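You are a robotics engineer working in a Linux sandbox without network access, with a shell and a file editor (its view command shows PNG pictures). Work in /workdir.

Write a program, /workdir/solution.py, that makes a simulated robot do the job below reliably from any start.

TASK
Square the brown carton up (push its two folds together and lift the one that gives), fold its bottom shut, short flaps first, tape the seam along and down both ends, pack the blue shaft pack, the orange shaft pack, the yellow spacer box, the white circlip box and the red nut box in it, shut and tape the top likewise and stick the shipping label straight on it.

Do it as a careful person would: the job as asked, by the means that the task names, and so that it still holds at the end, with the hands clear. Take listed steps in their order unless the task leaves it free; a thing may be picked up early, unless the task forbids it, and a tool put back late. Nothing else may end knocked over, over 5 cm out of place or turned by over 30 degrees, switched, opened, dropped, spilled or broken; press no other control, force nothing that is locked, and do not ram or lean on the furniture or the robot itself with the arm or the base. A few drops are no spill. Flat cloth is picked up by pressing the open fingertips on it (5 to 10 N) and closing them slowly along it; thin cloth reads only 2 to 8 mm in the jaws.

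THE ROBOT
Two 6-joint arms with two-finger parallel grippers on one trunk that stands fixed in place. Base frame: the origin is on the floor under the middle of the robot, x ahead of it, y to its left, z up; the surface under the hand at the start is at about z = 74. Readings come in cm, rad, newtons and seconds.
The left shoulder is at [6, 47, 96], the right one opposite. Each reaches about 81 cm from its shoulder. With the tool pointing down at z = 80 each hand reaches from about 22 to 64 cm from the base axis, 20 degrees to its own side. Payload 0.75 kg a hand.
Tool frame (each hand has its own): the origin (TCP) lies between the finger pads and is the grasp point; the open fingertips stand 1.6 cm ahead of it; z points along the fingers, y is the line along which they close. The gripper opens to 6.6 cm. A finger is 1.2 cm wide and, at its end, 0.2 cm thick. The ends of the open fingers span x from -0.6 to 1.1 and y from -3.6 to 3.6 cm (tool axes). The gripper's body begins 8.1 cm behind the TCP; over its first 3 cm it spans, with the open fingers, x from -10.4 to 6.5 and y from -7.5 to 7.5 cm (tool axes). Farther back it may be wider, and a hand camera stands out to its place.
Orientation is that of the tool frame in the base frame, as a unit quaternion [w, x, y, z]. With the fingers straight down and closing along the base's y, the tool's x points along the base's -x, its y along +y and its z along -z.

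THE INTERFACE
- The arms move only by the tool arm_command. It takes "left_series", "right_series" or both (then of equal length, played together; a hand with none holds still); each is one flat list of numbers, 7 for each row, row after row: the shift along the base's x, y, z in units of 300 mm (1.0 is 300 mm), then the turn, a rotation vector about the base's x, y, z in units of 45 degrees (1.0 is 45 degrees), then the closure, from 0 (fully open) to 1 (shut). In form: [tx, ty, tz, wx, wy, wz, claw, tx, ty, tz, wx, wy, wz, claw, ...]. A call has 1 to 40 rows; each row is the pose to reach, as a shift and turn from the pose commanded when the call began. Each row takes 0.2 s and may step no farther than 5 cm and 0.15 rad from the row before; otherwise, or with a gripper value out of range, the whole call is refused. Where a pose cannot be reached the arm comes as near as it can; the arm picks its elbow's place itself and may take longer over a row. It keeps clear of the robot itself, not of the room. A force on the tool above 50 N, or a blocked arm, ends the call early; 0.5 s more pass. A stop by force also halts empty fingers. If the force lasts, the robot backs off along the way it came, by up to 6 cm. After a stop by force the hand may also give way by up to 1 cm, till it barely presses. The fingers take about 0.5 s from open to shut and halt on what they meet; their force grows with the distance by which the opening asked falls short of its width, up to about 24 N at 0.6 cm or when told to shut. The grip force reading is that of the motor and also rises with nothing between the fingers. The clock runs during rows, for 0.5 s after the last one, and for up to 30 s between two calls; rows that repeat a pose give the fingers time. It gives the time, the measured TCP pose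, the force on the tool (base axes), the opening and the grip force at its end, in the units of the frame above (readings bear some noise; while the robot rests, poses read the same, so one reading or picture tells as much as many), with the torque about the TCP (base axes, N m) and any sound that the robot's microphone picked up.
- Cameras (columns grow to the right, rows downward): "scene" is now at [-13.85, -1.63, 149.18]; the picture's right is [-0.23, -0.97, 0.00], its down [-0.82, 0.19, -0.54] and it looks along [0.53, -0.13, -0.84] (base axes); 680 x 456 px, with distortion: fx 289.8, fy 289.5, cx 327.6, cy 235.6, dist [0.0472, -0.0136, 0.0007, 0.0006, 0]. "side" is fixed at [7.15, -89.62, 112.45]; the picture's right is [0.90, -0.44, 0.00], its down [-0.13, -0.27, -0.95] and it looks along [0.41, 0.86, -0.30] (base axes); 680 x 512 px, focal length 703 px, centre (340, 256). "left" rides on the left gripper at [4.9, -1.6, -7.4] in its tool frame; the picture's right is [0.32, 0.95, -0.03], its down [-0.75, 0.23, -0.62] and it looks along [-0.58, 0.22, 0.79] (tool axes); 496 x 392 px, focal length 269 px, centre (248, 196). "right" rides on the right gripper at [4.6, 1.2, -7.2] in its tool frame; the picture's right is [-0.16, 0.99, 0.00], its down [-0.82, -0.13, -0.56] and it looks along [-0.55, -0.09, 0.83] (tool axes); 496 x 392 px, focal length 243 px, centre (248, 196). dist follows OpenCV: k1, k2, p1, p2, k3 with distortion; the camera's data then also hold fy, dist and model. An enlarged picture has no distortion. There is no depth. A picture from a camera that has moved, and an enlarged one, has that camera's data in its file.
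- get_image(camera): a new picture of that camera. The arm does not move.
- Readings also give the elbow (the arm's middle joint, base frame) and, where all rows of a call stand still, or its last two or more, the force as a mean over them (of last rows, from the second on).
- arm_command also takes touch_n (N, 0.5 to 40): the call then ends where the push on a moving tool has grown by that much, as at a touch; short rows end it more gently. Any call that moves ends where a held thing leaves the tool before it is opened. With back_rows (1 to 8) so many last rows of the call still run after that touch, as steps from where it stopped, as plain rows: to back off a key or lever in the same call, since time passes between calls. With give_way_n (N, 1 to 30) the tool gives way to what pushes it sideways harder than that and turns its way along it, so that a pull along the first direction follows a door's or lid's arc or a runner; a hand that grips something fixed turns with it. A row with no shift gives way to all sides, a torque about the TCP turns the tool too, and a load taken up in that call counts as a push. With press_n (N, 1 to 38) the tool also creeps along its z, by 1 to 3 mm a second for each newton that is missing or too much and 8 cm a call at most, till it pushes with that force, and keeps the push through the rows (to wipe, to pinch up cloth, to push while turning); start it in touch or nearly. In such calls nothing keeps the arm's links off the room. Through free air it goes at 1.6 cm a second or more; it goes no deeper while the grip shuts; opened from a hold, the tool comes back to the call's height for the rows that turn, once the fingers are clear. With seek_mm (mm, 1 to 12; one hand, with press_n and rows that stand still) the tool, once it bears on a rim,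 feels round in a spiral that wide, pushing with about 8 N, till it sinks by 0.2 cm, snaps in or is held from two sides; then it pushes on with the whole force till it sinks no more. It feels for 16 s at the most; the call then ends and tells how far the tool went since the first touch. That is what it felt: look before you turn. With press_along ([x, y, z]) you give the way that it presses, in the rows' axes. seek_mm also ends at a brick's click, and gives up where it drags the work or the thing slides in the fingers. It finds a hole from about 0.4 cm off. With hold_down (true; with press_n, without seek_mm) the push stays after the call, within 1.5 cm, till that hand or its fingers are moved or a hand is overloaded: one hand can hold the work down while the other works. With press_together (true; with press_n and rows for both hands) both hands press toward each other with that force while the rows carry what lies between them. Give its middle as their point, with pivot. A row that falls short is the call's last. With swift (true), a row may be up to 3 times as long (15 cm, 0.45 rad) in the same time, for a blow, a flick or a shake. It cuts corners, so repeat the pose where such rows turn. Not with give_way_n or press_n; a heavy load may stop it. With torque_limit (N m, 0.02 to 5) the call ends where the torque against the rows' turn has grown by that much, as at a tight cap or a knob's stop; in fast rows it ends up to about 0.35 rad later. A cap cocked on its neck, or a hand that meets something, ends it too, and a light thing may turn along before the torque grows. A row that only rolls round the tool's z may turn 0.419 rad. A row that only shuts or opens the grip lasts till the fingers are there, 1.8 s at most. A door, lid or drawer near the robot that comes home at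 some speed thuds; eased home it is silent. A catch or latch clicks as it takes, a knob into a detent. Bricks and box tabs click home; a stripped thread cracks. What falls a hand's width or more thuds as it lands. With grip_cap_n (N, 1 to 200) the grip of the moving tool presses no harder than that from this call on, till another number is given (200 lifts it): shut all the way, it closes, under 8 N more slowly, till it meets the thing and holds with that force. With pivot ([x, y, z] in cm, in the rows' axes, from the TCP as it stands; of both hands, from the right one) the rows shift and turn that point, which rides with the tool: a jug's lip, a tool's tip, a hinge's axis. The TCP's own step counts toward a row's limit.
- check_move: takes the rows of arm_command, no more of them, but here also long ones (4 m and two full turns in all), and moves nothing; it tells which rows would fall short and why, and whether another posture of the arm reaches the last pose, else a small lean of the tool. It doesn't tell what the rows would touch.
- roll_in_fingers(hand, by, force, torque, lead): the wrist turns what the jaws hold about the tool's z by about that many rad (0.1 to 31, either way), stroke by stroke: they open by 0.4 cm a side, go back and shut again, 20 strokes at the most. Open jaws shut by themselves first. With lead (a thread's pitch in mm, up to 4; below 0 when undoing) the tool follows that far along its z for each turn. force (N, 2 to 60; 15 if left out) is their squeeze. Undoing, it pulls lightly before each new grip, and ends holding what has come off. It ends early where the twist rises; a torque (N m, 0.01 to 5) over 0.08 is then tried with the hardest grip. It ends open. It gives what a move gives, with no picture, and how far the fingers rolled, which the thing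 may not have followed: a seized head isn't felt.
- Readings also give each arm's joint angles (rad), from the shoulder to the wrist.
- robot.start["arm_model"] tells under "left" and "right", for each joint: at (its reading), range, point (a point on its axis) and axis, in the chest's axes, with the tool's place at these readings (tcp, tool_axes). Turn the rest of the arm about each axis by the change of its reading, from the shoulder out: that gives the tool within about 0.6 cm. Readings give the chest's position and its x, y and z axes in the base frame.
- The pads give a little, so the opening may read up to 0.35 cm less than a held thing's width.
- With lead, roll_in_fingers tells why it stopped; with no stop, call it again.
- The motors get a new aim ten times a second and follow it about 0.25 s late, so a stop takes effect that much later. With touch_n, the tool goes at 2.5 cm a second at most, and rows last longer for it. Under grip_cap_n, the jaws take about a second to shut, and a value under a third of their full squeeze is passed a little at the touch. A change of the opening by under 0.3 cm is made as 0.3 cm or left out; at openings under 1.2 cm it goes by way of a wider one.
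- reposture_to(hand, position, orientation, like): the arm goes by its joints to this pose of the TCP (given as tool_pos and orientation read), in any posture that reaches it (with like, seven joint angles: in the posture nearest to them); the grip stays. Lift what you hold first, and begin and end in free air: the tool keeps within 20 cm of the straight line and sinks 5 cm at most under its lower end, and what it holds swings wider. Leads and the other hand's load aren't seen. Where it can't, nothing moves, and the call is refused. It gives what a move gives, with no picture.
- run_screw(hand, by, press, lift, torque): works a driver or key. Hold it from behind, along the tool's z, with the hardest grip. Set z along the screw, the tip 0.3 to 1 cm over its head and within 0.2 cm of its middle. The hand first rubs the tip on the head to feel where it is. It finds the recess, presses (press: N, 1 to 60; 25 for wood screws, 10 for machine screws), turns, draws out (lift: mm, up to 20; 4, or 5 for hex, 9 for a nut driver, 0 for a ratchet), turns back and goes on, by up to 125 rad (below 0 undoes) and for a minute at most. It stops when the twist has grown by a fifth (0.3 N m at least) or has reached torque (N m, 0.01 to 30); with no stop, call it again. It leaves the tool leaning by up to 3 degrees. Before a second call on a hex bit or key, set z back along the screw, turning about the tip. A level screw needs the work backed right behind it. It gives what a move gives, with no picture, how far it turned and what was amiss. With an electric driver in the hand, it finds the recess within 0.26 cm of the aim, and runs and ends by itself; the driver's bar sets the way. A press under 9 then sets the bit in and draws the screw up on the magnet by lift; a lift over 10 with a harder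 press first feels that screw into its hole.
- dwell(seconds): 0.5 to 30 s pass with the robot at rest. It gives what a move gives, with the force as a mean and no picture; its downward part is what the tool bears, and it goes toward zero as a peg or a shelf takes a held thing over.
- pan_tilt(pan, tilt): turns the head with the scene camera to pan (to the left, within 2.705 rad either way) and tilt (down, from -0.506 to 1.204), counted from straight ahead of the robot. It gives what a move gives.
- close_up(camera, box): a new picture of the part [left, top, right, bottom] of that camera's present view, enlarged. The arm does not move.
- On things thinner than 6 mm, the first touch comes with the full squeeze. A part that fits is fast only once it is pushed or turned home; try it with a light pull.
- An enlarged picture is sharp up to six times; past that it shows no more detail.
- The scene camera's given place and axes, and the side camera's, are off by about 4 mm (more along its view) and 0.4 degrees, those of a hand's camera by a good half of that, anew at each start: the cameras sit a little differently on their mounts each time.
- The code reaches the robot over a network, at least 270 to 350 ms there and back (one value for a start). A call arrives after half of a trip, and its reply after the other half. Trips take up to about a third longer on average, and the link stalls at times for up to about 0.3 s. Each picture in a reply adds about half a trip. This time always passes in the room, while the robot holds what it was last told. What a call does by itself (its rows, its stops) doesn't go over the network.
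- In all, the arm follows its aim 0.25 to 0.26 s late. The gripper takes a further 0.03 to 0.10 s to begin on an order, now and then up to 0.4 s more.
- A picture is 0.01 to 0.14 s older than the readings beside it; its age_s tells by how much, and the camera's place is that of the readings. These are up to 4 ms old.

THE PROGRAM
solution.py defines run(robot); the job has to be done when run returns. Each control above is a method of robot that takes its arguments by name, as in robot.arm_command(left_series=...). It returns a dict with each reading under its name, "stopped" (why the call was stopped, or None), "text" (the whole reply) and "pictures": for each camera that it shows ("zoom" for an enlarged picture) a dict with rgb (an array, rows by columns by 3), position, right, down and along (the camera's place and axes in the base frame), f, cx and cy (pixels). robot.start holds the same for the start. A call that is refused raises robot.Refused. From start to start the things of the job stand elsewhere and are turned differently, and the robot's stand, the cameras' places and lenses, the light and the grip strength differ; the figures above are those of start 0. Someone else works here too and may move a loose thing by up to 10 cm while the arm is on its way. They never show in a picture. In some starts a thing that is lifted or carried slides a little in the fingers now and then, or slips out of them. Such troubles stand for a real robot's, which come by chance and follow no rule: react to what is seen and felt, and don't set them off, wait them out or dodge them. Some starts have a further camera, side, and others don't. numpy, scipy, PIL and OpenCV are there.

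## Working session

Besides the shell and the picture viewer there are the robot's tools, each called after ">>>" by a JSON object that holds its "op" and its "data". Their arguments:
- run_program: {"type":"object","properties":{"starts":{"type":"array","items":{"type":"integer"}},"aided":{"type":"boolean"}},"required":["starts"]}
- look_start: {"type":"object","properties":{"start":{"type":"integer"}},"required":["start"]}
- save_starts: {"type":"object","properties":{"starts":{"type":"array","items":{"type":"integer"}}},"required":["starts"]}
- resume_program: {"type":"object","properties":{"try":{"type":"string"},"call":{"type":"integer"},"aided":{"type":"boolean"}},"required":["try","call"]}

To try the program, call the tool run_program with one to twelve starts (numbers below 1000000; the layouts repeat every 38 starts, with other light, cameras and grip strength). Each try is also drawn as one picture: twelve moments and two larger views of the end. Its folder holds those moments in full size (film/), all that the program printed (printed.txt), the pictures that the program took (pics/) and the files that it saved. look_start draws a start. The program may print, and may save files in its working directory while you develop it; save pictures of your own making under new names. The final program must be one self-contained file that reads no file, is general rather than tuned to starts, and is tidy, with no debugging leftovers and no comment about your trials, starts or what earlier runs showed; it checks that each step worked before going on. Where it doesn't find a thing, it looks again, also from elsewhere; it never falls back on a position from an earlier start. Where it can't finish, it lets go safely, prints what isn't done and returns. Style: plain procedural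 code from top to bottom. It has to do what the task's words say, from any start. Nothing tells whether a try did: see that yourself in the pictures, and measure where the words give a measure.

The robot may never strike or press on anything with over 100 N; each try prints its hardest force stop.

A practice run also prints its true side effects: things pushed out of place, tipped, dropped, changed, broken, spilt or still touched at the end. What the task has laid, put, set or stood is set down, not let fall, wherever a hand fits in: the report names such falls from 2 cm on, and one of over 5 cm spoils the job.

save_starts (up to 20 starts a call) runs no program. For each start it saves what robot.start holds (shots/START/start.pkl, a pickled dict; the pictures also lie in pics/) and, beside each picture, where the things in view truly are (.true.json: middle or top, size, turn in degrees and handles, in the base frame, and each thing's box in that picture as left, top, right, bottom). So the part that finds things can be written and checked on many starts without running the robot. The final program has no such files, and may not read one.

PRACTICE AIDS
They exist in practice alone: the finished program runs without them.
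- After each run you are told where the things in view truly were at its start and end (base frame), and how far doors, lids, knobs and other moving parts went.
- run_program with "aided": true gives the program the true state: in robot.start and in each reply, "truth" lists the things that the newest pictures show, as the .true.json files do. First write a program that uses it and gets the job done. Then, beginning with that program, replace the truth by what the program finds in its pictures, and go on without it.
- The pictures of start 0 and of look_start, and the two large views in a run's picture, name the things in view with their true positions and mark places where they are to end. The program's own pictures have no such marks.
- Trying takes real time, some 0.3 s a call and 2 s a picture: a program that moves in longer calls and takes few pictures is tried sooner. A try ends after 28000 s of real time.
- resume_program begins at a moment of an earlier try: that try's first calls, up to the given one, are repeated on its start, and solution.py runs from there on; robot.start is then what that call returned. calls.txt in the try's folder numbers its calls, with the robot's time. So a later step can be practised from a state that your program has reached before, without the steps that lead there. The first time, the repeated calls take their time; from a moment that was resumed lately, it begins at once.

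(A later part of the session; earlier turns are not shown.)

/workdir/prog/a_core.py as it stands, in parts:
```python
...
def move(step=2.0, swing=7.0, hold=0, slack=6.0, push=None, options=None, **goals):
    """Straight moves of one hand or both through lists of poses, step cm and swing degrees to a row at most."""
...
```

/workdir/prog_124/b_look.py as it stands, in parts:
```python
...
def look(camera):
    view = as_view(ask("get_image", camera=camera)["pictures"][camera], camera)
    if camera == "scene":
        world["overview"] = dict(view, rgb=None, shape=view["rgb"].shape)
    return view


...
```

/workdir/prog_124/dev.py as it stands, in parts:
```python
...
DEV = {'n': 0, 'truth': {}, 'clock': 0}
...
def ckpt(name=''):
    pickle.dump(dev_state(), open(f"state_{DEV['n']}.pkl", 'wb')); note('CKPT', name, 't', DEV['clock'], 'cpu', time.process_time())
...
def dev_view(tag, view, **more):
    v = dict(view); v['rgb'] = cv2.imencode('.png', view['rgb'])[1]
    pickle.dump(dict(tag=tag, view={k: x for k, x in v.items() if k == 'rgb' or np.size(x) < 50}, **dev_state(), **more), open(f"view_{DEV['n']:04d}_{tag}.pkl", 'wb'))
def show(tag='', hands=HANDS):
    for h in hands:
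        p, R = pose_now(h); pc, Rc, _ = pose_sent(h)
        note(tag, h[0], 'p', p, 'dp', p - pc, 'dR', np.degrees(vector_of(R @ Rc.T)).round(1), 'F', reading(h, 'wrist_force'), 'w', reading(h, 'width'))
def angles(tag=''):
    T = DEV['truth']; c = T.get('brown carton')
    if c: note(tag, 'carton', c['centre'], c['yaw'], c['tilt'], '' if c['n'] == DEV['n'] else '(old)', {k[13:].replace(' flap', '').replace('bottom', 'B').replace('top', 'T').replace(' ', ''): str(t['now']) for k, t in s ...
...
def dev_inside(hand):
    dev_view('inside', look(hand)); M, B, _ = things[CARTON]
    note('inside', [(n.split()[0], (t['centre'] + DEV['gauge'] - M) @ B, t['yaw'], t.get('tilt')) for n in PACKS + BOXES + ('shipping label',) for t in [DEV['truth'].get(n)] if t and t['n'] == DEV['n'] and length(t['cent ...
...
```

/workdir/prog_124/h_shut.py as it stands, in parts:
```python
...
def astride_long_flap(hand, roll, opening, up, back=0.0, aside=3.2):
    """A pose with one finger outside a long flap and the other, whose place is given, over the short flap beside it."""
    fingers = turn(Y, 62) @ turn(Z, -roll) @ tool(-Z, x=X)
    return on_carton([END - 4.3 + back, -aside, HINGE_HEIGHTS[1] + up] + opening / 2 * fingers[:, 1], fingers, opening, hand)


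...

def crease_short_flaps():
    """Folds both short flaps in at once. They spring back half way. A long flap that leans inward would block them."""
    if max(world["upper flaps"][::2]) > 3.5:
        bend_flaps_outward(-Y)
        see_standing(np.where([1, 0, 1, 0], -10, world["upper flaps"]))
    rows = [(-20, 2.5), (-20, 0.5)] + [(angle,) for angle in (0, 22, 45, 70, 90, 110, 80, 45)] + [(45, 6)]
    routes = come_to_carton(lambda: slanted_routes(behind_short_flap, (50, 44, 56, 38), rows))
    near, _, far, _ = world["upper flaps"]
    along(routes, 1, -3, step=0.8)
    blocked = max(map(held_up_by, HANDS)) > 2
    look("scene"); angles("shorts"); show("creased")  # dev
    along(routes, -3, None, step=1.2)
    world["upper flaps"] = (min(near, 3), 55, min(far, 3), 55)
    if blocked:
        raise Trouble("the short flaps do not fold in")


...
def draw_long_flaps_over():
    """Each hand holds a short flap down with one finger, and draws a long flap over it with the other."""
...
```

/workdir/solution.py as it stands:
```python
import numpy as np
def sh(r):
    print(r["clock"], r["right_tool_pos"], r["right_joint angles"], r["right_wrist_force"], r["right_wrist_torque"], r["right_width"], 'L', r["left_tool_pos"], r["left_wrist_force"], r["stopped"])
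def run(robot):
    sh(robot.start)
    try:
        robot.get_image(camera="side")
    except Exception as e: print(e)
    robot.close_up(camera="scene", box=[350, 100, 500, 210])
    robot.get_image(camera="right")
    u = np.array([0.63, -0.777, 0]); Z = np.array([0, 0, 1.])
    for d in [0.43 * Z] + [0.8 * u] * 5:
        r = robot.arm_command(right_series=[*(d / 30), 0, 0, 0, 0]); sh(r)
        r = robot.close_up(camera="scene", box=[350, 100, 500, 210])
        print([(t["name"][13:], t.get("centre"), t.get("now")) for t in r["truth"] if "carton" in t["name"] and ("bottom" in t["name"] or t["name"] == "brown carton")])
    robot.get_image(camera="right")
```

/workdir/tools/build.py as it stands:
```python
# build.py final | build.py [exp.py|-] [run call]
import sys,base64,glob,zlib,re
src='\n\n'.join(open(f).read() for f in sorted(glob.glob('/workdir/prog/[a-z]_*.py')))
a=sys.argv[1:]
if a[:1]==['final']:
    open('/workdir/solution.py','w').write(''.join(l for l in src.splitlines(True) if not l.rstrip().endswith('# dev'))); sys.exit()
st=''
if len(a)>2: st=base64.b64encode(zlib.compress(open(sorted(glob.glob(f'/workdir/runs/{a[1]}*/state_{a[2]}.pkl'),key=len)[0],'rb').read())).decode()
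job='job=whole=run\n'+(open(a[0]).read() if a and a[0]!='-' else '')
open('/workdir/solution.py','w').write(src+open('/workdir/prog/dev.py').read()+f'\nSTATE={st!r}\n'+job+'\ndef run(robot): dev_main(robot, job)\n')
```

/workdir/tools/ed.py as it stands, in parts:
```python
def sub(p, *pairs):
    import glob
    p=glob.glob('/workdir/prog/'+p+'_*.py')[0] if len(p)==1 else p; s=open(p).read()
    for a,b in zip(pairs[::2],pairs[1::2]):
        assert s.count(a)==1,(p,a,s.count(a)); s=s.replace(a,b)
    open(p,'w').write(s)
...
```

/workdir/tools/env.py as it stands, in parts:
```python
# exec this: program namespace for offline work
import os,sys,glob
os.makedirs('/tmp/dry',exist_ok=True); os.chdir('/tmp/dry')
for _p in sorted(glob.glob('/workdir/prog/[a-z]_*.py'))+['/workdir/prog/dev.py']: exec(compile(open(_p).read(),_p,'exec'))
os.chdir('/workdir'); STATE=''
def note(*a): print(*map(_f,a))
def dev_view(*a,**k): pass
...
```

>>> {"op": "resume_program", "data": {"try": "126_start170", "call": 223, "aided": true}}

```text
start 170: the program ran to its end; ended at 518 s after 16 calls; force stops 0; side effects: ct carton left bottom is still touched; ct carton back bottom is still touched; ct carton right bottom is still touched; picture: runs/128_start170/film.png
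truly, at the start (base frame, cm): brown carton middle [45.3, -2.2, 75.3], turned -93.0 degrees; blue shaft pack middle [66.9, 10.7, 76.3], turned 87.0 degrees; brown carton inside top [40.9, -1.9, 83.5], turned -93.0 degrees; orange shaft pack middle [68.2, -20.2, 76.3], turned -88.0 degrees; yellow spacer box middle [34.3, 21.1, 76.7], turned 40.0 degrees; white circlip box middle [42.2, 34.2, 76.7], turned -139.0 degrees; red nut box middle [51.0, 41.7, 76.7], turned -150.0 degrees; shipping label middle [54.0, 30.7, 82.4], turned -102.0 degrees; label feeder middle [56.6, 30.2, 78.7], turned -102.0 degrees; brown carton front bottom flap middle [36.2, -1.7, 75.3], turned to 0.0 degrees (shut 90.0, open 0.0); brown carton left bottom flap middle [36.9, 3.8, 76.0], turned to 0.0 degrees (shut 90.0, open 0.0); brown carton back bottom flap middle [35.3, -17.6, 76.2], turned to 0.0 degrees (shut 90.0, open 0.0); brown carton left wall middle [45.6, 3.3, 76.0], turned to 2.0 degrees (shut 90.0, open 0.0); brown carton back wall middle [44.4, -18.1, 76.2], turned to 178.0 degrees (shut 90.0, open 0.0); brown carton front top flap middle [54.4, -2.7, 75.3], turned to 0.0 degrees (shut 90.0, open 0.0); brown carton left top flap middle [54.3, 2.9, 76.0], turned to 0.0 degrees (shut 90.0, open 0.0)
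truly, at the end (base frame, cm): brown carton middle [33.5, -21.5, 89.0], turned -54.0 degrees; blue shaft pack middle [66.9, 10.7, 76.3], turned 87.0 degrees; orange shaft pack middle [68.2, -20.2, 76.3], turned -88.0 degrees; yellow spacer box middle [34.3, 21.1, 76.7], turned 40.0 degrees; white circlip box middle [42.2, 34.2, 76.7], turned -139.0 degrees; red nut box middle [51.0, 41.7, 76.7], turned -150.0 degrees; shipping label middle [54.0, 30.7, 82.4], turned -102.0 degrees; brown carton left bottom flap middle [34.3, -8.4, 93.0], turned to 93.9 degrees (shut 90.0, open 0.0); brown carton right bottom flap middle [45.5, -24.1, 93.6], turned to 89.0 degrees (shut 90.0, open 0.0); brown carton left wall middle [31.7, -5.3, 88.5], turned to 92.3 degrees (shut 90.0, open 0.0); brown carton front bottom flap middle [35.7, -19.7, 97.1], turned to 39.5 degrees (shut 90.0, open 0.0); brown carton back bottom flap middle [43.2, -13.3, 94.8], turned to 73.1 degrees (shut 90.0, open 0.0); brown carton right wall middle [48.0, -27.4, 89.0], turned to 92.3 degrees (shut 90.0, open 0.0); brown carton back wall middle [46.2, -11.2, 88.5], turned to 87.7 degrees (shut 90.0, open 0.0); brown carton left top flap middle [31.6, -5.6, 79.8], turned to 0.0 degrees (shut 90.0, open 0.0); brown carton back top flap middle [45.9, -11.7, 79.4], turned to 2.9 degrees (shut 90.0, open 0.0)
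truly, parts that move: brown carton front bottom flap turns from 90 (shut) to 0 (open) degrees: 0 at the start, 0 to 72.8 on the way, 39.5 at the end; brown carton left bottom flap turns from 90 (shut) to 0 (open) degrees: 0 at the start, -14.3 to 103.1 on the way, 93.9 at the end; brown carton back bottom flap turns from 90 (shut) to 0 (open) degrees: 0 at the start, -0.3 to 73.1 on the way, 73.1 at the end; brown carton left wall turns from 90 (shut) to 0 (open) degrees: 2 at the start, 2 to 135 on the way, 92.3 at the end; brown carton back wall turns from 90 (shut) to 0 (open) degrees: 178 at the start, 45 to 178 on the way, 87.7 at the end; brown carton front top flap turns from 90 (shut) to 0 (open) degrees: 0 at the start, -3.8 to 1 on the way, 0.9 at the end; brown carton left top flap turns from 90 (shut) to 0 (open) degrees: 0 at the start, 0 to 0 on the way, 0 at the end; brown carton back top flap turns from 90 (shut) to 0 (open) degrees: 0 at the start, 0 to 8.2 on the way, 2.9 at the end
14, -0.775] [13.0, 3.7, -0.4] [0.18, -0.06, 0.62] 6.59 L [35.98, -6.48, 94.76] [3.1, -7.8, 13.9] None
508.8 [42.42, -25.33, 96.9] [0.15, 0.511, 0.0, 1.511, 0.941, 1.712, -0.761] [11.3, 5.7, -4.5] [0.17, -0.16, 0.15] 6.59 L [35.97, -6.48, 94.76] [3.2, -7.3, 13.1] None
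[('', [32.9, -21.2, 88.3], None), ('left bottom flap', [34.2, -8.3, 92.7], 93.8), ('right bottom flap', [44.8, -24.3, 92.8], 92.0), ('front bottom flap', [35.2, -19.7, 96.3], 42.2), ('back bottom flap', [42.8, -13.6, 94.5], 73.0)]
510.3 [42.36, -25.4, 96.98] [0.148, 0.51, 0.0, 1.513, 0.941, 1.716, -0.756] [-10.5, 8.4, -9.7] [0.49, -0.18, -0.47] 6.59 L [35.9, -6.52, 94.79] [3.4, -10.4, 13.9] None
[('', [32.9, -21.3, 88.3], None), ('left bottom flap', [34.1, -8.3, 92.7], 93.8), ('right bottom flap', [44.7, -24.4, 92.8], 91.3), ('front bottom flap', [35.1, -19.7, 96.4], 42.1), ('back bottom flap', [42.8, -13.6, 94.5], 73.0)]
511.9 [42.42, -25.41, 97.47] [0.15, 0.51, 0.0, 1.496, 0.939, 1.731, -0.754] [-18.6, 12.4, -10.5] [0.73, 0.01, -0.46] 6.59 L [35.87, -6.54, 94.9] [6.1, -13.7, 13.4] None
[('', [32.9, -21.4, 88.7], None), ('left bottom flap', [34.1, -8.4, 92.9], 93.8), ('right bottom flap', [44.9, -24.3, 93.3], 89.8), ('front bottom flap', [35.2, -19.8, 96.8], 40.5), ('back bottom flap', [42.8, -13.6, 94.7], 73.1)]
513.6 [42.62, -25.39, 97.62] [0.15, 0.522, 0.0, 1.473, 0.941, 1.751, -0.752] [-22.3, 18.7, -10.3] [0.82, 0.09, -0.47] 6.59 L [35.92, -6.52, 94.95] [9.1, -18.5, 13.0] None
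[('', [33.1, -21.5, 88.8], None), ('left bottom flap', [34.1, -8.4, 92.9], 93.8), ('right bottom flap', [45.1, -24.3, 93.4], 89.6), ('front bottom flap', [35.3, -19.8, 96.9], 39.9), ('back bottom flap', [42.9, -13.5, 94.7], 73.1)]
515.1 [42.87, -25.36, 97.74] [0.15, 0.536, 0.0, 1.45, 0.946, 1.768, -0.754] [-25.8, 23.7, -9.3] [0.95, 0.21, -0.43] 6.56 L [36.01, -6.48, 95.01] [9.6, -20.1, 12.6] None
[('', [33.3, -21.5, 88.9], None), ('left bottom flap', [34.2, -8.4, 92.9], 93.8), ('right bottom flap', [45.3, -24.2, 93.5], 89.3), ('front bottom flap', [35.5, -19.7, 97.0], 39.5), ('back bottom flap', [43.1, -13.4, 94.8], 73.1)]
516.6 [43.09, -25.31, 97.87] [0.152, 0.55, 0.0, 1.422, 0.946, 1.787, -0.75] [-27.0, 25.7, -8.7] [0.98, 0.23, -0.57] 6.53 L [36.09, -6.43, 95.01] [9.6, -20.4, 13.8] None
[('', [33.5, -21.5, 89.0], None), ('left bottom flap', [34.3, -8.4, 93.0], 93.9), ('right bottom flap', [45.5, -24.1, 93.6], 89.1), ('front bottom flap', [35.7, -19.7, 97.1], 39.5), ('back bottom flap', [43.2, -13.4, 94.8], 73.1)]
```

```bash
cd /workdir && ls runs/128_start170/pics | grep png; python3 - <<'EOF'
from PIL import Image
import glob
fs=sorted(glob.glob('/workdir/runs/128_start170/pics/*.png'))
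fs=fs[:3]+fs[-2:]
ims=[Image.open(f).convert('RGB') for f in fs]
o=Image.new('RGB',(2040,1024))
for k,i in enumerate(ims): o.paste(i,(680*(k%3),512*(k//3)))
o.save('/workdir/v/a.png')
EOF
```

```text
263_side.png
264_zoom.png
265_right.png
267_zoom.png
269_zoom.png
271_zoom.png
274_zoom.png
276_zoom.png
278_zoom.png
279_right.png
```

View /workdir/v/a.png

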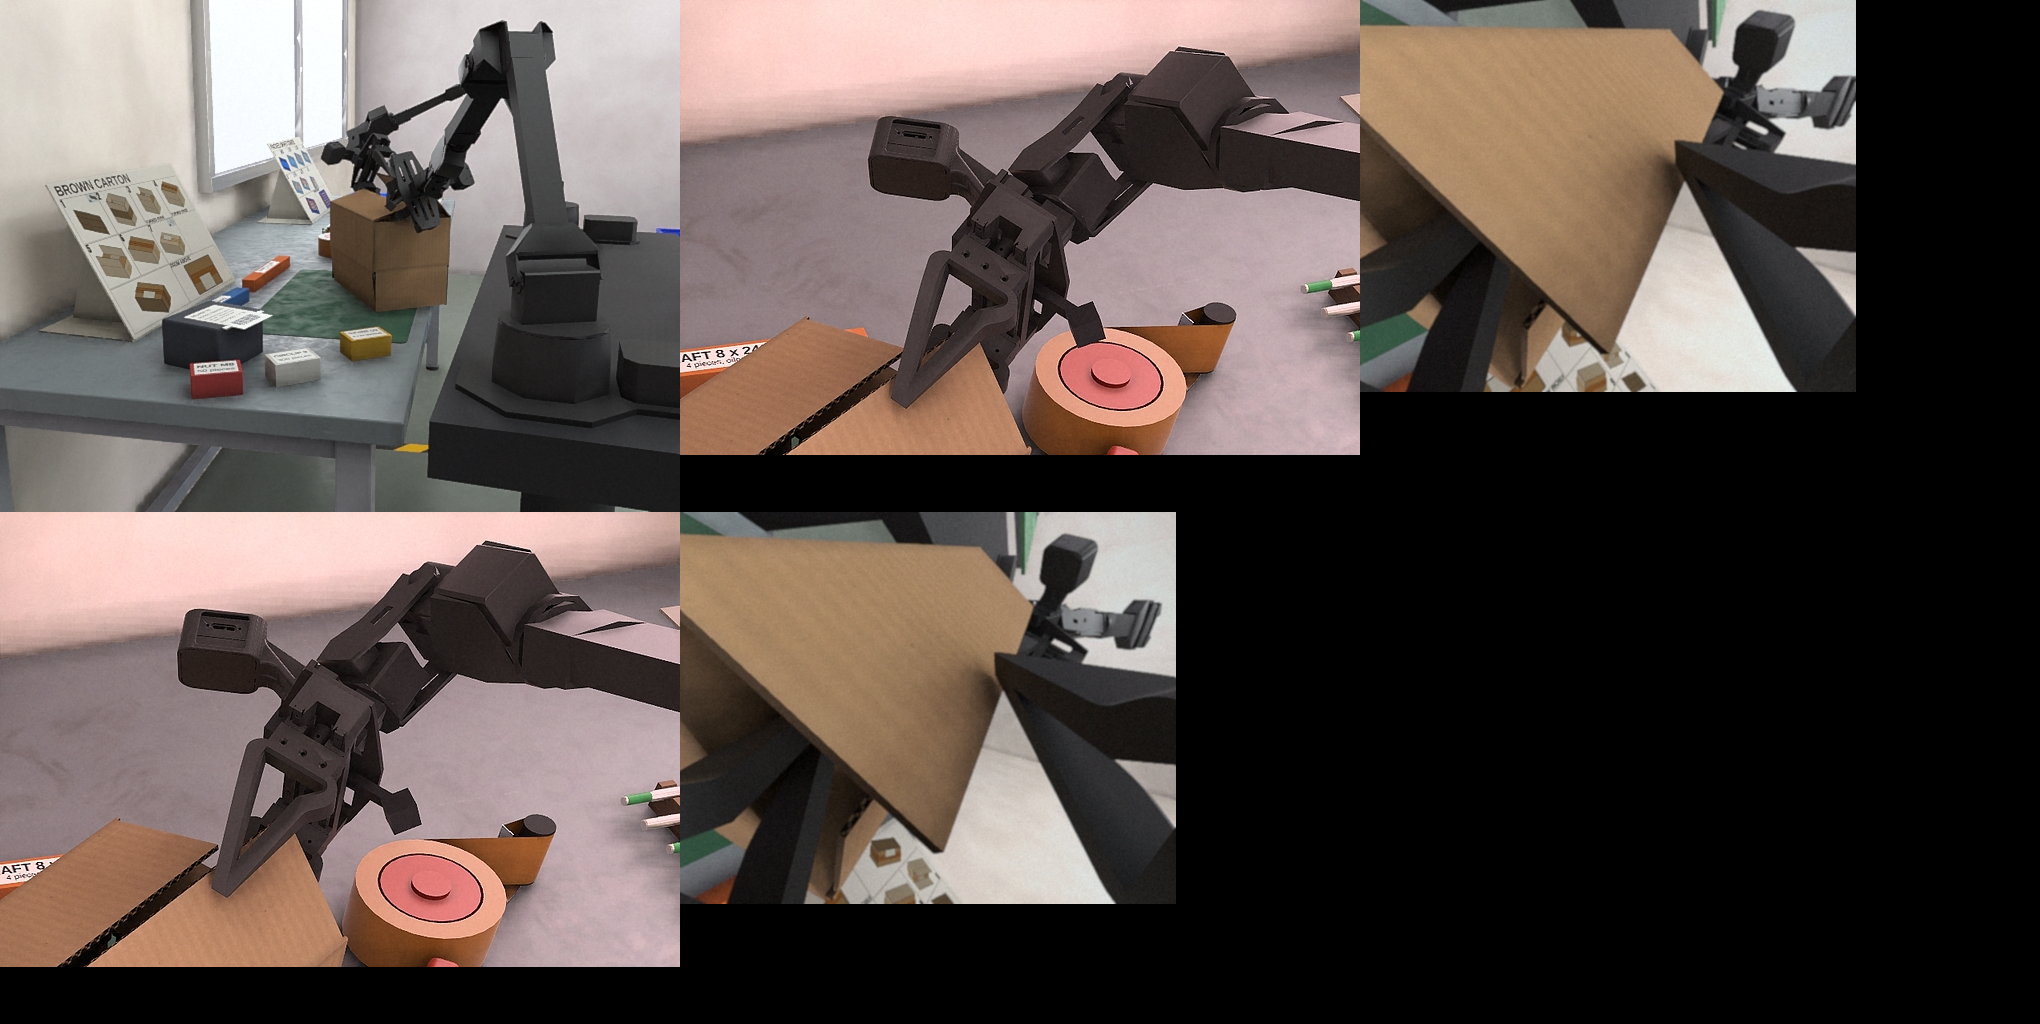

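```bash
cd /workdir && head -1 runs/128_start170/printed.txt | cut -c1-250; for d in runs/110_start26 runs/123_start* runs/120_start*; do echo -n "$(basename $d) "; grep -E ' (rolled|closed) r' $d/log.txt | head -2 | sed -E 's/ +/ /g; s/^[0-9]+ //; s/ w .*//; s/dR \[[^]]*\]//' | tr '\n' ' ' | cut -c1-200; echo; done
```

```text
506.1 [42.4, -25.35, 96.88] [0.15, 0.511, 0.0, 1.511, 0.939, 1.714, -0.775] [13.0, 3.7, -0.4] [0.18, -0.06, 0.62] 6.59 L [35.98, -6.48, 94.76] [3.1, -7.8, 13.9] None
110_start26 rolled r p [ 39.56 -24.72 95.17] dp [ 0.15 0.32 -0.06]  F [-7.9 -1.6 20.5] closed r p [ 40.3 -24.99 93.41] dp [-0.24 0.75 0.1 ]  F [ 0.2 8.2 10.6] 

123_start38 rolled r p [ 37.28 -25.48 94.74] dp [ 0.05 0.17 -0.19]  F [-8. -3.1 17.5] closed r p [ 37.99 -25.97 92.99] dp [-0.27 0.36 -0.02]  F [ 5.8 7. 15.9] 

123_start62 rolled r p [ 39.78 -25.1 95.07] dp [ 0. 0.2 -0.18]  F [-9.4 -2.5 19.9] closed r p [ 40.51 -25.07 93.33] dp [-0.35 0.84 -0. ]  F [ 1.5 8.2 25.2] 

123_start68 rolled r p [ 42.35 -24.11 94.73] dp [-0.01 0.29 -0.15]  F [-10.7 -1.6 20.2] closed r p [ 42.97 -24.23 93. ] dp [-0.44 0.72 0.04]  F [ 5.8 7.7 17.4] 

123_start69 rolled r p [ 38.86 -25.15 94.7 ] dp [-0.03 0.15 -0.3 ]  F [-7.5 -1.9 17.7] closed r p [ 39.62 -25.4 92.9 ] dp [-0.35 0.6 -0.18]  F [-8.8 5.3 9.5] 

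123_start71 rolled r p [ 40.09 -24.94 94.91] dp [-0.06 0.34 -0.03]  F [-9.3 -2. 19.4] closed r p [ 40.87 -25. 93.1 ] dp [-0.35 0.83 0.08]  F [-10.2 4.7 13. ] 

123_start72 rolled r p [ 39.46 -25.27 95.48] dp [ 0.07 0.1 -0.22]  F [-9. -4.8 19.6] closed r p [ 40.16 -25.42 93.83] dp [-0.23 0.58 0.04]  F [-5.5 5.5 15.2] 

123_start73 rolled r p [ 39.55 -25.1 94.45] dp [ 0.14 0.19 -0.07]  F [-6.4 -2.1 19.7] closed r p [ 40.18 -25.36 92.62] dp [-0.26 0.56 0.01]  F [ 8.9 4.9 15.6] 

123_start74 rolled r p [ 40.88 -25.3 95.13] dp [-0. 0.33 -0.05]  F [-11.1 -0.9 21.2] closed r p [ 41.79 -25.68 93.34] dp [-0.26 0.77 0.07]  F [10.5 7.1 16.8] 

123_start75 rolled r p [ 41.02 -25.32 94.37] dp [ 0.12 0.12 -0.13]  F [-8.6 -2.3 19.5] closed r p [ 41.65 -25.47 92.63] dp [-0.27 0.68 0.05]  F [10.1 7.1 17. ] 

123_start82 rolled r p [ 39.51 -25.4 94.69] dp [ 0.18 -0. -0.24]  F [-6.2 -4.1 18.5] closed r p [ 40.02 -25.39 93.01] dp [-0.23 0.65 -0.01]  F [ 7.2 9.5 17.3] 

123_start88 rolled r p [ 39.41 -25.3 95.23] dp [ 0.13 0.17 -0.13]  F [-10.2 -1.9 19.2] closed r p [ 40.08 -25.59 93.39] dp [-0.19 0.5 -0.06]  F [-9.1 2.5 10.1] 

123_start92 rolled r p [ 38.1 -25.06 94.62] dp [-0.12 0.32 -0.09]  F [-9.3 -2.6 18.8] closed r p [ 39.01 -25.29 92.83] dp [-0.35 0.69 0.04]  F [-8. 7.4 18.7] 

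120_start39 rolled r p [ 40.91 -25.11 94.64] dp [ 0.07 0.31 -0.08]  F [-9.1 -1.9 19.9] closed r p [ 41.89 -25.45 92.85] dp [-0.17 0.71 0.05]  F [ 8.1 6. 17.7] 

120_start52 rolled r p [ 39.31 -25.23 94.06] dp [-0.01 0.32 -0.2 ]  F [-10.8 -0.4 19.3] closed r p [ 40.23 -25.69 92.32] dp [-0.3 0.52 -0.03]  F [-5.7 4.7 15. ] 

120_start55 rolled r p [ 39.24 -24.93 95.72] dp [ 0.04 0.28 -0.16]  F [-10.6 -2. 16.9] closed r p [ 39.96 -25.23 93.85] dp [-0.28 0.61 -0.12]  F [-15.8 4.5 21.6] 

120_start56 rolled r p [ 41.34 -25.14 95.91] dp [ 0.04 0.07 -0.2 ]  F [-10.5 -3.5 18.5] closed r p [ 42.11 -25.09 94.22] dp [-0.32 0.77 0.03]  F [-2.6 4.7 26.2] 

120_start58 rolled r p [ 39.83 -25.22 94.7 ] dp [ 0.11 0.22 -0.12]  F [-9.1 -3.1 19.6] closed r p [ 40.59 -25.59 92.94] dp [-0.23 0.57 0.02]  F [-12.7 2.1 22.9] 

120_start60 rolled r p [ 39.21 -25.12 96.25] dp [0.01 0.32 0.02]  F [-8.2 -1.4 20.8] closed r p [ 40.14 -25.59 94.42] dp [-0.22 0.59 0.11]  F [-9.5 4.6 25.1] 

120_start61 rolled r p [ 34.5 -25.41 94.44] dp [ 0.09 0.14 -0.24]  F [-8.4 -0.7 17.3] closed r p [ 35.18 -25.64 92.89] dp [-0.21 0.63 0.12]  F [-15.3 8.3 24. ] 

120_start62 rolled r p [ 39.27 -24.87 95.07] dp [ 0.13 0.38 -0.26]  F [-3.2 0.4 17.9] closed r p [ 39.9 -25.38 93.23] dp [-0.36 0.64 -0.19]  F [-4.7 6.1 15.7] 

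120_start63 rolled r p [ 40.44 -25.1 95.96] dp [ 0.01 0.25 -0.02]  F [-9.9 -1. 21.5] closed r p [ 41.36 -25.45 94.24] dp [-0.3 0.69 0.17]  F [ 6.6 7.7 17. ] 

120_start65 rolled r p [ 37.62 -25.52 94.69] dp [ 0.08 0.16 -0.17]  F [-5.8 -1.4 20.3] closed r p [ 38.14 -25.8 93.14] dp [-0.28 0.66 0.19]  F [-9. 4.9 26.7] 

120_start67 rolled r p [ 38.85 -24.62 94.72] dp [-0.16 0.37 -0.17]  F [-10.5 -2. 19.5] closed r p [ 39.61 -24.48 93.07] dp [-0.45 0.88 0.1 ]  F [-17.7 5.2 24.5] 

120_start70 rolled r p [ 40.07 -25.66 94.5 ] dp [ 0.34 -0.17 -0.14]  F [-6.7 -5.1 19.7] closed r p [ 40.58 -25.71 92.64] dp [-0.27 0.4 -0.09]  F [11.7 4.5 16.5] 
```

```bash
cd /workdir && grep -n '# dev' prog/[a-z]_*.py | grep -E 'look|dev_gun|dev_inside|dev_label|dwell|ask\(' | cut -c1-200; cat tools/s.sh; cat tools/ed.py
```

```text
prog/d_things.py:156:    dev_view("conf_" + name.split()[0] + name.split()[-1], view, parts=looks_of(name, block(numbers))[0])  # dev
prog/f_square.py:213:    look("scene"); angles("over"); show("over", ["right"])  # dev
prog/g_carry.py:112:    show("carried"); look("scene"); angles()  # dev
prog/g_carry.py:135:    look("scene"); angles("swung")  # dev
prog/h_shut.py:66:    look("scene"); angles("shorts"); show("creased")  # dev
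prog/h_shut.py:90:    show("rolled"); look("scene"); angles()  # dev
prog/h_shut.py:115:    look("scene"); angles("astride"); show("astride", ["right"])  # dev
prog/h_shut.py:117:    look("scene"); angles("fork out")  # dev
prog/j_tape.py:111:            dev_gun("on %.2f" % beyond)  # dev
prog/j_tape.py:115:    dev_gun("rolled")  # dev
prog/j_tape.py:122:    dev_gun("seen")  # dev
prog/k_flip.py:41:    show("carried"); look("scene"); angles()  # dev
prog/l_pack.py:452:    show("down", [hand]); dev_inside(hand)  # dev
prog/l_pack.py:460:    dev_inside(hand)  # dev
prog/m_label.py:80:    dev_label("shown")  # dev
prog/m_label.py:94:    dev_label("laid")  # dev
prog/m_label.py:105:    dev_label("stuck")  # dev
#!/bin/bash
# s.sh RUN : one-line stage summary and troubles
cd /workdir; for R in $(ls -d runs/$1_* | sort -V); do echo "== ${R#runs/} $(grep -E 'CKPT [a-zD]' $R/log.txt | grep -vE 'CKPT (trouble|end)' | tail -1 | cut -c1-70)"; grep -E "TROUBLE|CRASH|RECOVERY|OFF POST|thud|${G:-zzzz}" $R/log.txt | cut -c1-${W:-190}; done
def sub(p, *pairs):
    import glob
    p=glob.glob('/workdir/prog/'+p+'_*.py')[0] if len(p)==1 else p; s=open(p).read()
    for a,b in zip(pairs[::2],pairs[1::2]):
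        assert s.count(a)==1,(p,a,s.count(a)); s=s.replace(a,b)
    open(p,'w').write(s)
def redef(p, name, text):
    import glob,re
    p=glob.glob('/workdir/prog/'+p+'_*.py')[0]; s=open(p).read()
    m=re.search(r'^def '+name+r'\(.*?(?=\n\n\n|\n?\Z)',s,re.S|re.M); assert m,name
    s=s[:m.start()]+text.strip('\n')+s[m.end():] if text else s[:m.start()].rstrip('\n')+s[m.end():]
    open(p,'w').write(s)
```

```bash
cd /workdir && python3 - <<'EOF'
exec(open('/workdir/tools/ed.py').read())
sub('/workdir/tools/build.py',"st=''\n","""import os
if os.environ.get('Q'):
    src=''.join((l.replace('look("scene"); ','').replace('; dev_inside(hand)','') if l.rstrip().endswith('# dev') else l) for l in src.splitlines(True) if not re.match(r'\\s*dev_(gun|inside|label)\\(',l))
st=''
""")
sub('h',"""        crease_short_flaps()
    draw_long_flaps_over()
""","""        crease_short_flaps()
    ckpt("creased")  # dev
    draw_long_flaps_over()
""")
EOF
cat > exp/stick1.py <<'EOF'
def job(robot):
    DEV['allow']=4
    global press_long_flaps_down
    def press_long_flaps_down():
        hand='right'
        dev_view('c', look('right')); angles('closed')
        move(step=0.4, hold=1, push={hand: 0 * Z}, **{hand: [astride_long_flap(hand, 80, 6.6, 0.35)]})
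        show('opened')
        move(step=1, **{hand: [astride_long_flap(hand, 80, 6.6, up, back) for up, back in ((6.6 / 8.5, 0), (0.8, 3))]})
        show('back'); look('scene'); angles('back')
        1/0
    whole(robot)
EOF
Q=1 python3 tools/build.py exp/stick1.py && python3 -m py_compile solution.py
```

```text
(no output)
```

>>> {"op": "run_program", "data": {"starts": [170,177,178,180], "aided": true}}

```text
start 170: the program ran to its end; ended at 482 s after 221 calls; force stops 0; side effects: ct carton left bottom is still touched; ct carton back bottom is still touched; ct carton front bottom is still touched; picture: runs/129_start170/film.png
truly, at the start (base frame, cm): brown carton middle [45.3, -2.2, 75.3], turned -93.0 degrees; blue shaft pack middle [66.9, 10.7, 76.3], turned 87.0 degrees; brown carton inside top [40.9, -1.9, 83.5], turned -93.0 degrees; orange shaft pack middle [68.2, -20.2, 76.3], turned -88.0 degrees; yellow spacer box middle [34.3, 21.1, 76.7], turned 40.0 degrees; white circlip box middle [42.2, 34.2, 76.7], turned -139.0 degrees; red nut box middle [51.0, 41.7, 76.7], turned -150.0 degrees; shipping label middle [54.0, 30.7, 82.4], turned -102.0 degrees; label feeder middle [56.6, 30.2, 78.7], turned -102.0 degrees; brown carton front bottom flap middle [36.2, -1.7, 75.3], turned to 0.0 degrees (shut 90.0, open 0.0); brown carton left bottom flap middle [36.9, 3.8, 76.0], turned to 0.0 degrees (shut 90.0, open 0.0); brown carton back bottom flap middle [35.3, -17.6, 76.2], turned to 0.0 degrees (shut 90.0, open 0.0); brown carton left wall middle [45.6, 3.3, 76.0], turned to 2.0 degrees (shut 90.0, open 0.0); brown carton back wall middle [44.4, -18.1, 76.2], turned to 178.0 degrees (shut 90.0, open 0.0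); brown carton front top flap middle [54.4, -2.7, 75.3], turned to 0.0 degrees (shut 90.0, open 0.0); brown carton left top flap middle [54.3, 2.9, 76.0], turned to 0.0 degrees (shut 90.0, open 0.0)
truly, at the end (base frame, cm): brown carton middle [33.6, -21.3, 88.3], turned -50.0 degrees; blue shaft pack middle [66.9, 10.7, 76.3], turned 87.0 degrees; brown carton inside top [39.9, -16.0, 92.7], turned -50.0 degrees; orange shaft pack middle [68.2, -20.2, 76.3], turned -88.0 degrees; yellow spacer box middle [34.3, 21.1, 76.7], turned 40.0 degrees; white circlip box middle [42.2, 34.2, 76.7], turned -139.0 degrees; red nut box middle [51.0, 41.7, 76.7], turned -150.0 degrees; shipping label middle [54.0, 30.7, 82.4], turned -102.0 degrees; brown carton left bottom flap middle [33.7, -8.3, 92.7], turned to 93.6 degrees (shut 90.0, open 0.0); brown carton right bottom flap middle [45.8, -23.3, 93.0], turned to 88.5 degrees (shut 90.0, open 0.0); brown carton left wall middle [30.9, -5.3, 88.2], turned to 92.3 degrees (shut 90.0, open 0.0); brown carton back bottom flap middle [42.8, -12.7, 94.6], turned to 71.0 degrees (shut 90.0, open 0.0); brown carton right wall middle [48.5, -26.3, 88.2], turned to 92.3 degrees (shut 90.0, open 0.0); brown carton front bottom flap middle [35.5, -19.7, 96.6], turned to 36.3 degrees (shut 90.0, open 0.0); brown carton back wall middle [45.8, -10.3, 88.2], turned to 87.7 degrees (shut 90.0, open 0.0); brown carton left top flap middle [30.9, -5.3, 79.5], turned to 0.0 degrees (shut 90.0, open 0.0)
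truly, parts that move: brown carton front bottom flap turns from 90 (shut) to 0 (open) degrees: 0 at the start, -8.5 to 64.8 on the way, 36.3 at the end; brown carton left bottom flap turns from 90 (shut) to 0 (open) degrees: 0 at the start, -14.8 to 102.2 on the way, 93.6 at the end; brown carton back bottom flap turns from 90 (shut) to 0 (open) degrees: 0 at the start, -10 to 71 on the way, 71 at the end; brown carton left wall turns from 90 (shut) to 0 (open) degrees: 2 at the start, 2 to 100 on the way, 92.3 at the end; brown carton back wall turns from 90 (shut) to 0 (open) degrees: 178 at the start, 45 to 178 on the way, 87.7 at the end; brown carton front top flap turns from 90 (shut) to 0 (open) degrees: 0 at the start, 0 to 0.2 on the way, 0.2 at the end; brown carton left top flap turns from 90 (shut) to 0 (open) degrees: 0 at the start, 0 to 0 on the way, 0 at the end; brown carton back top flap turns from 90 (shut) to 0 (open) degrees: 0 at the start, 0 to 1.6 on the way, 1.6 at the end

start 177: the program ran to its end; ended at 860 s after 363 calls; force stops 0; side effects: ct carton left bottom is still touched; ct carton back bottom is still touched; ct carton front bottom is still touched; picture: runs/129_start177/film.png
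truly, at the start (base frame, cm): brown carton middle [41.4, -7.2, 75.1], turned -65.0 degrees; blue shaft pack middle [70.2, -19.2, 76.2], turned 103.0 degrees; brown carton inside top [37.4, -9.1, 83.3], turned -65.0 degrees; orange shaft pack middle [64.6, 9.0, 76.2], turned 129.0 degrees; yellow spacer box middle [33.1, 22.7, 76.8], turned -73.0 degrees; white circlip box middle [47.1, 17.5, 76.8], turned -128.0 degrees; red nut box middle [45.2, 27.7, 76.8], turned -94.0 degrees; shipping label middle [58.1, 30.2, 82.3], turned -57.0 degrees; brown carton left bottom flap middle [31.2, -5.9, 75.8], turned to 0.0 degrees (shut 90.0, open 0.0); brown carton front bottom flap middle [33.1, -11.0, 75.1], turned to 0.0 degrees (shut 90.0, open 0.0); brown carton left wall middle [39.1, -2.2, 75.8], turned to 2.0 degrees (shut 90.0, open 0.0); brown carton left top flap middle [47.0, 1.5, 75.8], turned to 0.0 degrees (shut 90.0, open 0.0); brown carton back bottom flap middle [39.9, -25.5, 76.1], turned to 0.0 degrees (shut 90.0, open 0.0); brown carton front top flap middle [49.7, -3.3, 75.1], turned to 0.0 degrees (shut 90.0, open 0.0); brown carton back wall middle [48.2, -21.7, 76.1], turned to 178.0 degrees (shut 90.0, open 0.0); brown carton right bottom flap middle [42.5, -30.4, 75.4], turned to -0.0 degrees (shut 90.0, open 0.0)
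truly, at the end (base frame, cm): brown carton middle [31.0, -21.4, 88.1], turned -56.0 degrees; blue shaft pack middle [70.2, -19.2, 76.2], turned 103.0 degrees; brown carton inside top [37.7, -16.8, 92.6], turned -56.0 degrees; orange shaft pack middle [64.6, 9.0, 76.2], turned 129.0 degrees; yellow spacer box middle [33.1, 22.7, 76.8], turned -73.0 degrees; white circlip box middle [27.7, 32.0, 76.8], turned 91.0 degrees; red nut box middle [45.2, 27.7, 76.8], turned -94.0 degrees; shipping label middle [58.1, 30.2, 82.3], turned -57.0 degrees; brown carton left bottom flap middle [32.2, -8.5, 92.5], turned to 93.8 degrees (shut 90.0, open 0.0); brown carton right bottom flap middle [42.8, -24.6, 92.7], turned to 90.8 degrees (shut 90.0, open 0.0); brown carton left wall middle [29.8, -5.2, 88.1], turned to 92.3 degrees (shut 90.0, open 0.0); brown carton right wall middle [45.3, -27.8, 88.1], turned to 92.3 degrees (shut 90.0, open 0.0); brown carton back bottom flap middle [40.9, -13.8, 94.4], turned to 72.7 degrees (shut 90.0, open 0.0); brown carton front bottom flap middle [33.2, -19.9, 96.2], turned to 40.8 degrees (shut 90.0, open 0.0); brown carton back wall middle [44.1, -11.6, 88.1], turned to 87.7 degrees (shut 90.0, open 0.0); brown carton left top flap middle [29.8, -5.2, 79.4], turned to 0.0 degrees (shut 90.0, open 0.0)
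truly, parts that move: brown carton left bottom flap turns from 90 (shut) to 0 (open) degrees: 0 at the start, -15.1 to 101.8 on the way, 93.8 at the end; brown carton front bottom flap turns from 90 (shut) to 0 (open) degrees: 0 at the start, 0 to 75.2 on the way, 40.8 at the end; brown carton left wall turns from 90 (shut) to 0 (open) degrees: 2 at the start, 2 to 98.1 on the way, 92.3 at the end; brown carton left top flap turns from 90 (shut) to 0 (open) degrees: 0 at the start, 0 to 0.1 on the way, 0 at the end; brown carton back bottom flap turns from 90 (shut) to 0 (open) degrees: 0 at the start, 0 to 72.7 on the way, 72.7 at the end; brown carton front top flap turns from 90 (shut) to 0 (open) degrees: 0 at the start, 0 to 0.2 on the way, 0.2 at the end; brown carton back wall turns from 90 (shut) to 0 (open) degrees: 178 at the start, 45 to 178 on the way, 87.7 at the end; brown carton right bottom flap turns from 90 (shut) to 0 (open) degrees: -0 at the start, -15.3 to 110.1 on the way, 90.8 at the end

start 178: the program ran to its end; ended at 618 s after 269 calls; force stops 0; side effects: ct carton left bottom is still touched; ct carton back bottom is still touched; picture: runs/129_start178/film.png
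truly, at the start (base frame, cm): brown carton middle [39.4, -7.4, 74.7], turned -94.0 degrees; blue shaft pack middle [66.0, -14.9, 75.8], turned 107.0 degrees; brown carton inside top [35.0, -7.1, 82.9], turned -94.0 degrees; orange shaft pack middle [66.0, 17.5, 75.8], turned 0.0 degrees; yellow spacer box middle [42.8, 18.3, 76.4], turned -54.0 degrees; white circlip box middle [48.0, 26.4, 76.4], turned 93.0 degrees; red nut box middle [32.9, 30.2, 76.4], turned 121.0 degrees; shipping label middle [58.0, 26.8, 81.9], turned -82.0 degrees; brown carton front bottom flap middle [30.3, -6.8, 74.7], turned to 0.0 degrees (shut 90.0, open 0.0); brown carton left bottom flap middle [31.1, -1.3, 75.4], turned to 0.0 degrees (shut 90.0, open 0.0); brown carton left wall middle [39.8, -1.9, 75.4], turned to 2.0 degrees (shut 90.0, open 0.0); brown carton left top flap middle [48.5, -2.4, 75.4], turned to 0.0 degrees (shut 90.0, open 0.0); brown carton front top flap middle [48.5, -8.0, 74.7], turned to 0.0 degrees (shut 90.0, open 0.0); brown carton back bottom flap middle [29.3, -22.7, 75.7], turned to 0.0 degrees (shut 90.0, open 0.0); brown carton back wall middle [38.4, -23.3, 75.7], turned to 178.0 degrees (shut 90.0, open 0.0); brown carton back top flap middle [47.5, -23.9, 75.7], turned to 0.0 degrees (shut 90.0, open 0.0)
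truly, at the end (base frame, cm): brown carton middle [31.4, -20.7, 87.7], turned -53.0 degrees; blue shaft pack middle [66.0, -14.9, 75.8], turned 107.0 degrees; brown carton inside top [37.9, -15.8, 92.2], turned -53.0 degrees; orange shaft pack middle [66.0, 17.5, 75.8], turned 0.0 degrees; yellow spacer box middle [38.3, 38.2, 76.4], turned 121.0 degrees; white circlip box middle [30.3, 20.0, 76.4], turned -180.0 degrees; red nut box middle [32.9, 30.2, 76.4], turned 121.0 degrees; shipping label middle [58.0, 26.8, 81.9], turned -82.0 degrees; brown carton left bottom flap middle [32.1, -7.8, 92.1], turned to 93.4 degrees (shut 90.0, open 0.0); brown carton right bottom flap middle [43.4, -23.3, 92.5], turned to 88.5 degrees (shut 90.0, open 0.0); brown carton left wall middle [29.5, -4.6, 87.7], turned to 92.1 degrees (shut 90.0, open 0.0); brown carton right wall middle [46.0, -26.5, 87.7], turned to 92.2 degrees (shut 90.0, open 0.0); brown carton back bottom flap middle [41.0, -12.7, 94.0], turned to 72.5 degrees (shut 90.0, open 0.0); brown carton front bottom flap middle [33.3, -19.2, 96.0], turned to 37.3 degrees (shut 90.0, open 0.0); brown carton back wall middle [44.1, -10.4, 87.7], turned to 87.8 degrees (shut 90.0, open 0.0); brown carton left top flap middle [29.5, -4.6, 79.0], turned to -0.0 degrees (shut 90.0, open 0.0)
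truly, parts that move: brown carton front bottom flap turns from 90 (shut) to 0 (open) degrees: 0 at the start, -0.5 to 70.2 on the way, 37.3 at the end; brown carton left bottom flap turns from 90 (shut) to 0 (open) degrees: 0 at the start, -15.3 to 104.6 on the way, 93.4 at the end; brown carton left wall turns from 90 (shut) to 0 (open) degrees: 2 at the start, 2 to 98.4 on the way, 92.1 at the end; brown carton left top flap turns from 90 (shut) to 0 (open) degrees: 0 at the start, 0 to 0 on the way, -0 at the end; brown carton front top flap turns from 90 (shut) to 0 (open) degrees: 0 at the start, 0 to 0.2 on the way, 0.2 at the end; brown carton back bottom flap turns from 90 (shut) to 0 (open) degrees: 0 at the start, -0.7 to 72.5 on the way, 72.5 at the end; brown carton back wall turns from 90 (shut) to 0 (open) degrees: 178 at the start, 45 to 178 on the way, 87.8 at the end; brown carton back top flap turns from 90 (shut) to 0 (open) degrees: 0 at the start, 0 to 0 on the way, 0 at the end

start 180: the program ran to its end; ended at 505 s after 227 calls; force stops 0; side effects: ct carton back bottom is still touched; ct carton left bottom is still touched; picture: runs/129_start180/film.png
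truly, at the start (base frame, cm): brown carton middle [41.9, 2.9, 74.5], turned -89.0 degrees; blue shaft pack middle [59.0, 10.3, 75.5], turned 95.0 degrees; brown carton inside top [37.5, 2.8, 82.6], turned -89.0 degrees; orange shaft pack middle [62.3, -17.7, 75.5], turned -96.0 degrees; yellow spacer box middle [39.1, 34.8, 75.9], turned 21.0 degrees; white circlip box middle [30.5, 29.1, 75.9], turned 78.0 degrees; red nut box middle [47.6, 24.7, 75.9], turned -15.0 degrees; shipping label middle [50.9, 36.1, 81.6], turned -89.0 degrees; brown carton back bottom flap middle [33.2, -13.3, 75.4], turned to 0.0 degrees (shut 90.0, open 0.0); brown carton back wall middle [42.3, -13.1, 75.4], turned to 178.0 degrees (shut 90.0, open 0.0); brown carton front bottom flap middle [32.8, 2.7, 74.5], turned to 0.0 degrees (shut 90.0, open 0.0); label feeder middle [53.5, 36.1, 77.8], turned -89.0 degrees; brown carton left bottom flap middle [33.1, 8.2, 75.1], turned to 0.0 degrees (shut 90.0, open 0.0); brown carton right bottom flap middle [33.7, -18.8, 74.7], turned to -0.0 degrees (shut 90.0, open 0.0); brown carton left wall middle [41.8, 8.4, 75.1], turned to 2.0 degrees (shut 90.0, open 0.0); brown carton right wall middle [42.4, -18.7, 74.7], turned to 2.0 degrees (shut 90.0, open 0.0)
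truly, at the end (base frame, cm): brown carton middle [30.3, -21.1, 87.4], turned -56.0 degrees; blue shaft pack middle [59.0, 10.3, 75.5], turned 95.0 degrees; brown carton inside top [37.1, -16.6, 91.9], turned -56.0 degrees; orange shaft pack middle [62.3, -17.7, 75.5], turned -96.0 degrees; yellow spacer box middle [39.1, 34.8, 75.9], turned 21.0 degrees; white circlip box middle [30.5, 29.1, 75.9], turned 78.0 degrees; red nut box middle [47.6, 24.7, 75.9], turned -15.0 degrees; shipping label middle [50.9, 36.1, 81.6], turned -89.0 degrees; brown carton left bottom flap middle [31.6, -8.2, 91.8], turned to 93.8 degrees (shut 90.0, open 0.0); brown carton right bottom flap middle [42.1, -24.4, 91.8], turned to 93.6 degrees (shut 90.0, open 0.0); brown carton left wall middle [29.2, -4.9, 87.4], turned to 92.3 degrees (shut 90.0, open 0.0); brown carton back bottom flap middle [40.3, -13.6, 93.7], turned to 72.1 degrees (shut 90.0, open 0.0); brown carton right wall middle [44.6, -27.6, 87.4], turned to 92.3 degrees (shut 90.0, open 0.0); brown carton front bottom flap middle [32.4, -19.7, 95.6], turned to 39.3 degrees (shut 90.0, open 0.0); brown carton back wall middle [43.5, -11.4, 87.4], turned to 87.7 degrees (shut 90.0, open 0.0); brown carton left top flap middle [29.2, -4.9, 78.7], turned to -0.0 degrees (shut 90.0, open 0.0)
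truly, parts that move: brown carton back bottom flap turns from 90 (shut) to 0 (open) degrees: 0 at the start, -0.2 to 72.1 on the way, 72.1 at the end; brown carton back wall turns from 90 (shut) to 0 (open) degrees: 178 at the start, 45 to 178 on the way, 87.7 at the end; brown carton front bottom flap turns from 90 (shut) to 0 (open) degrees: 0 at the start, 0 to 73.5 on the way, 39.3 at the end; brown carton left bottom flap turns from 90 (shut) to 0 (open) degrees: 0 at the start, -14.3 to 103.8 on the way, 93.8 at the end; brown carton right bottom flap turns from 90 (shut) to 0 (open) degrees: -0 at the start, -10 to 106.9 on the way, 93.6 at the end; brown carton left wall turns from 90 (shut) to 0 (open) degrees: 2 at the start, 2 to 99.3 on the way, 92.3 at the end; brown carton right wall turns from 90 (shut) to 0 (open) degrees: 2 at the start, 2 to 135 on the way, 92.3 at the end; brown carton back top flap turns from 90 (shut) to 0 (open) degrees: 0 at the start, 0 to 0.1 on the way, 0.1 at the end
```

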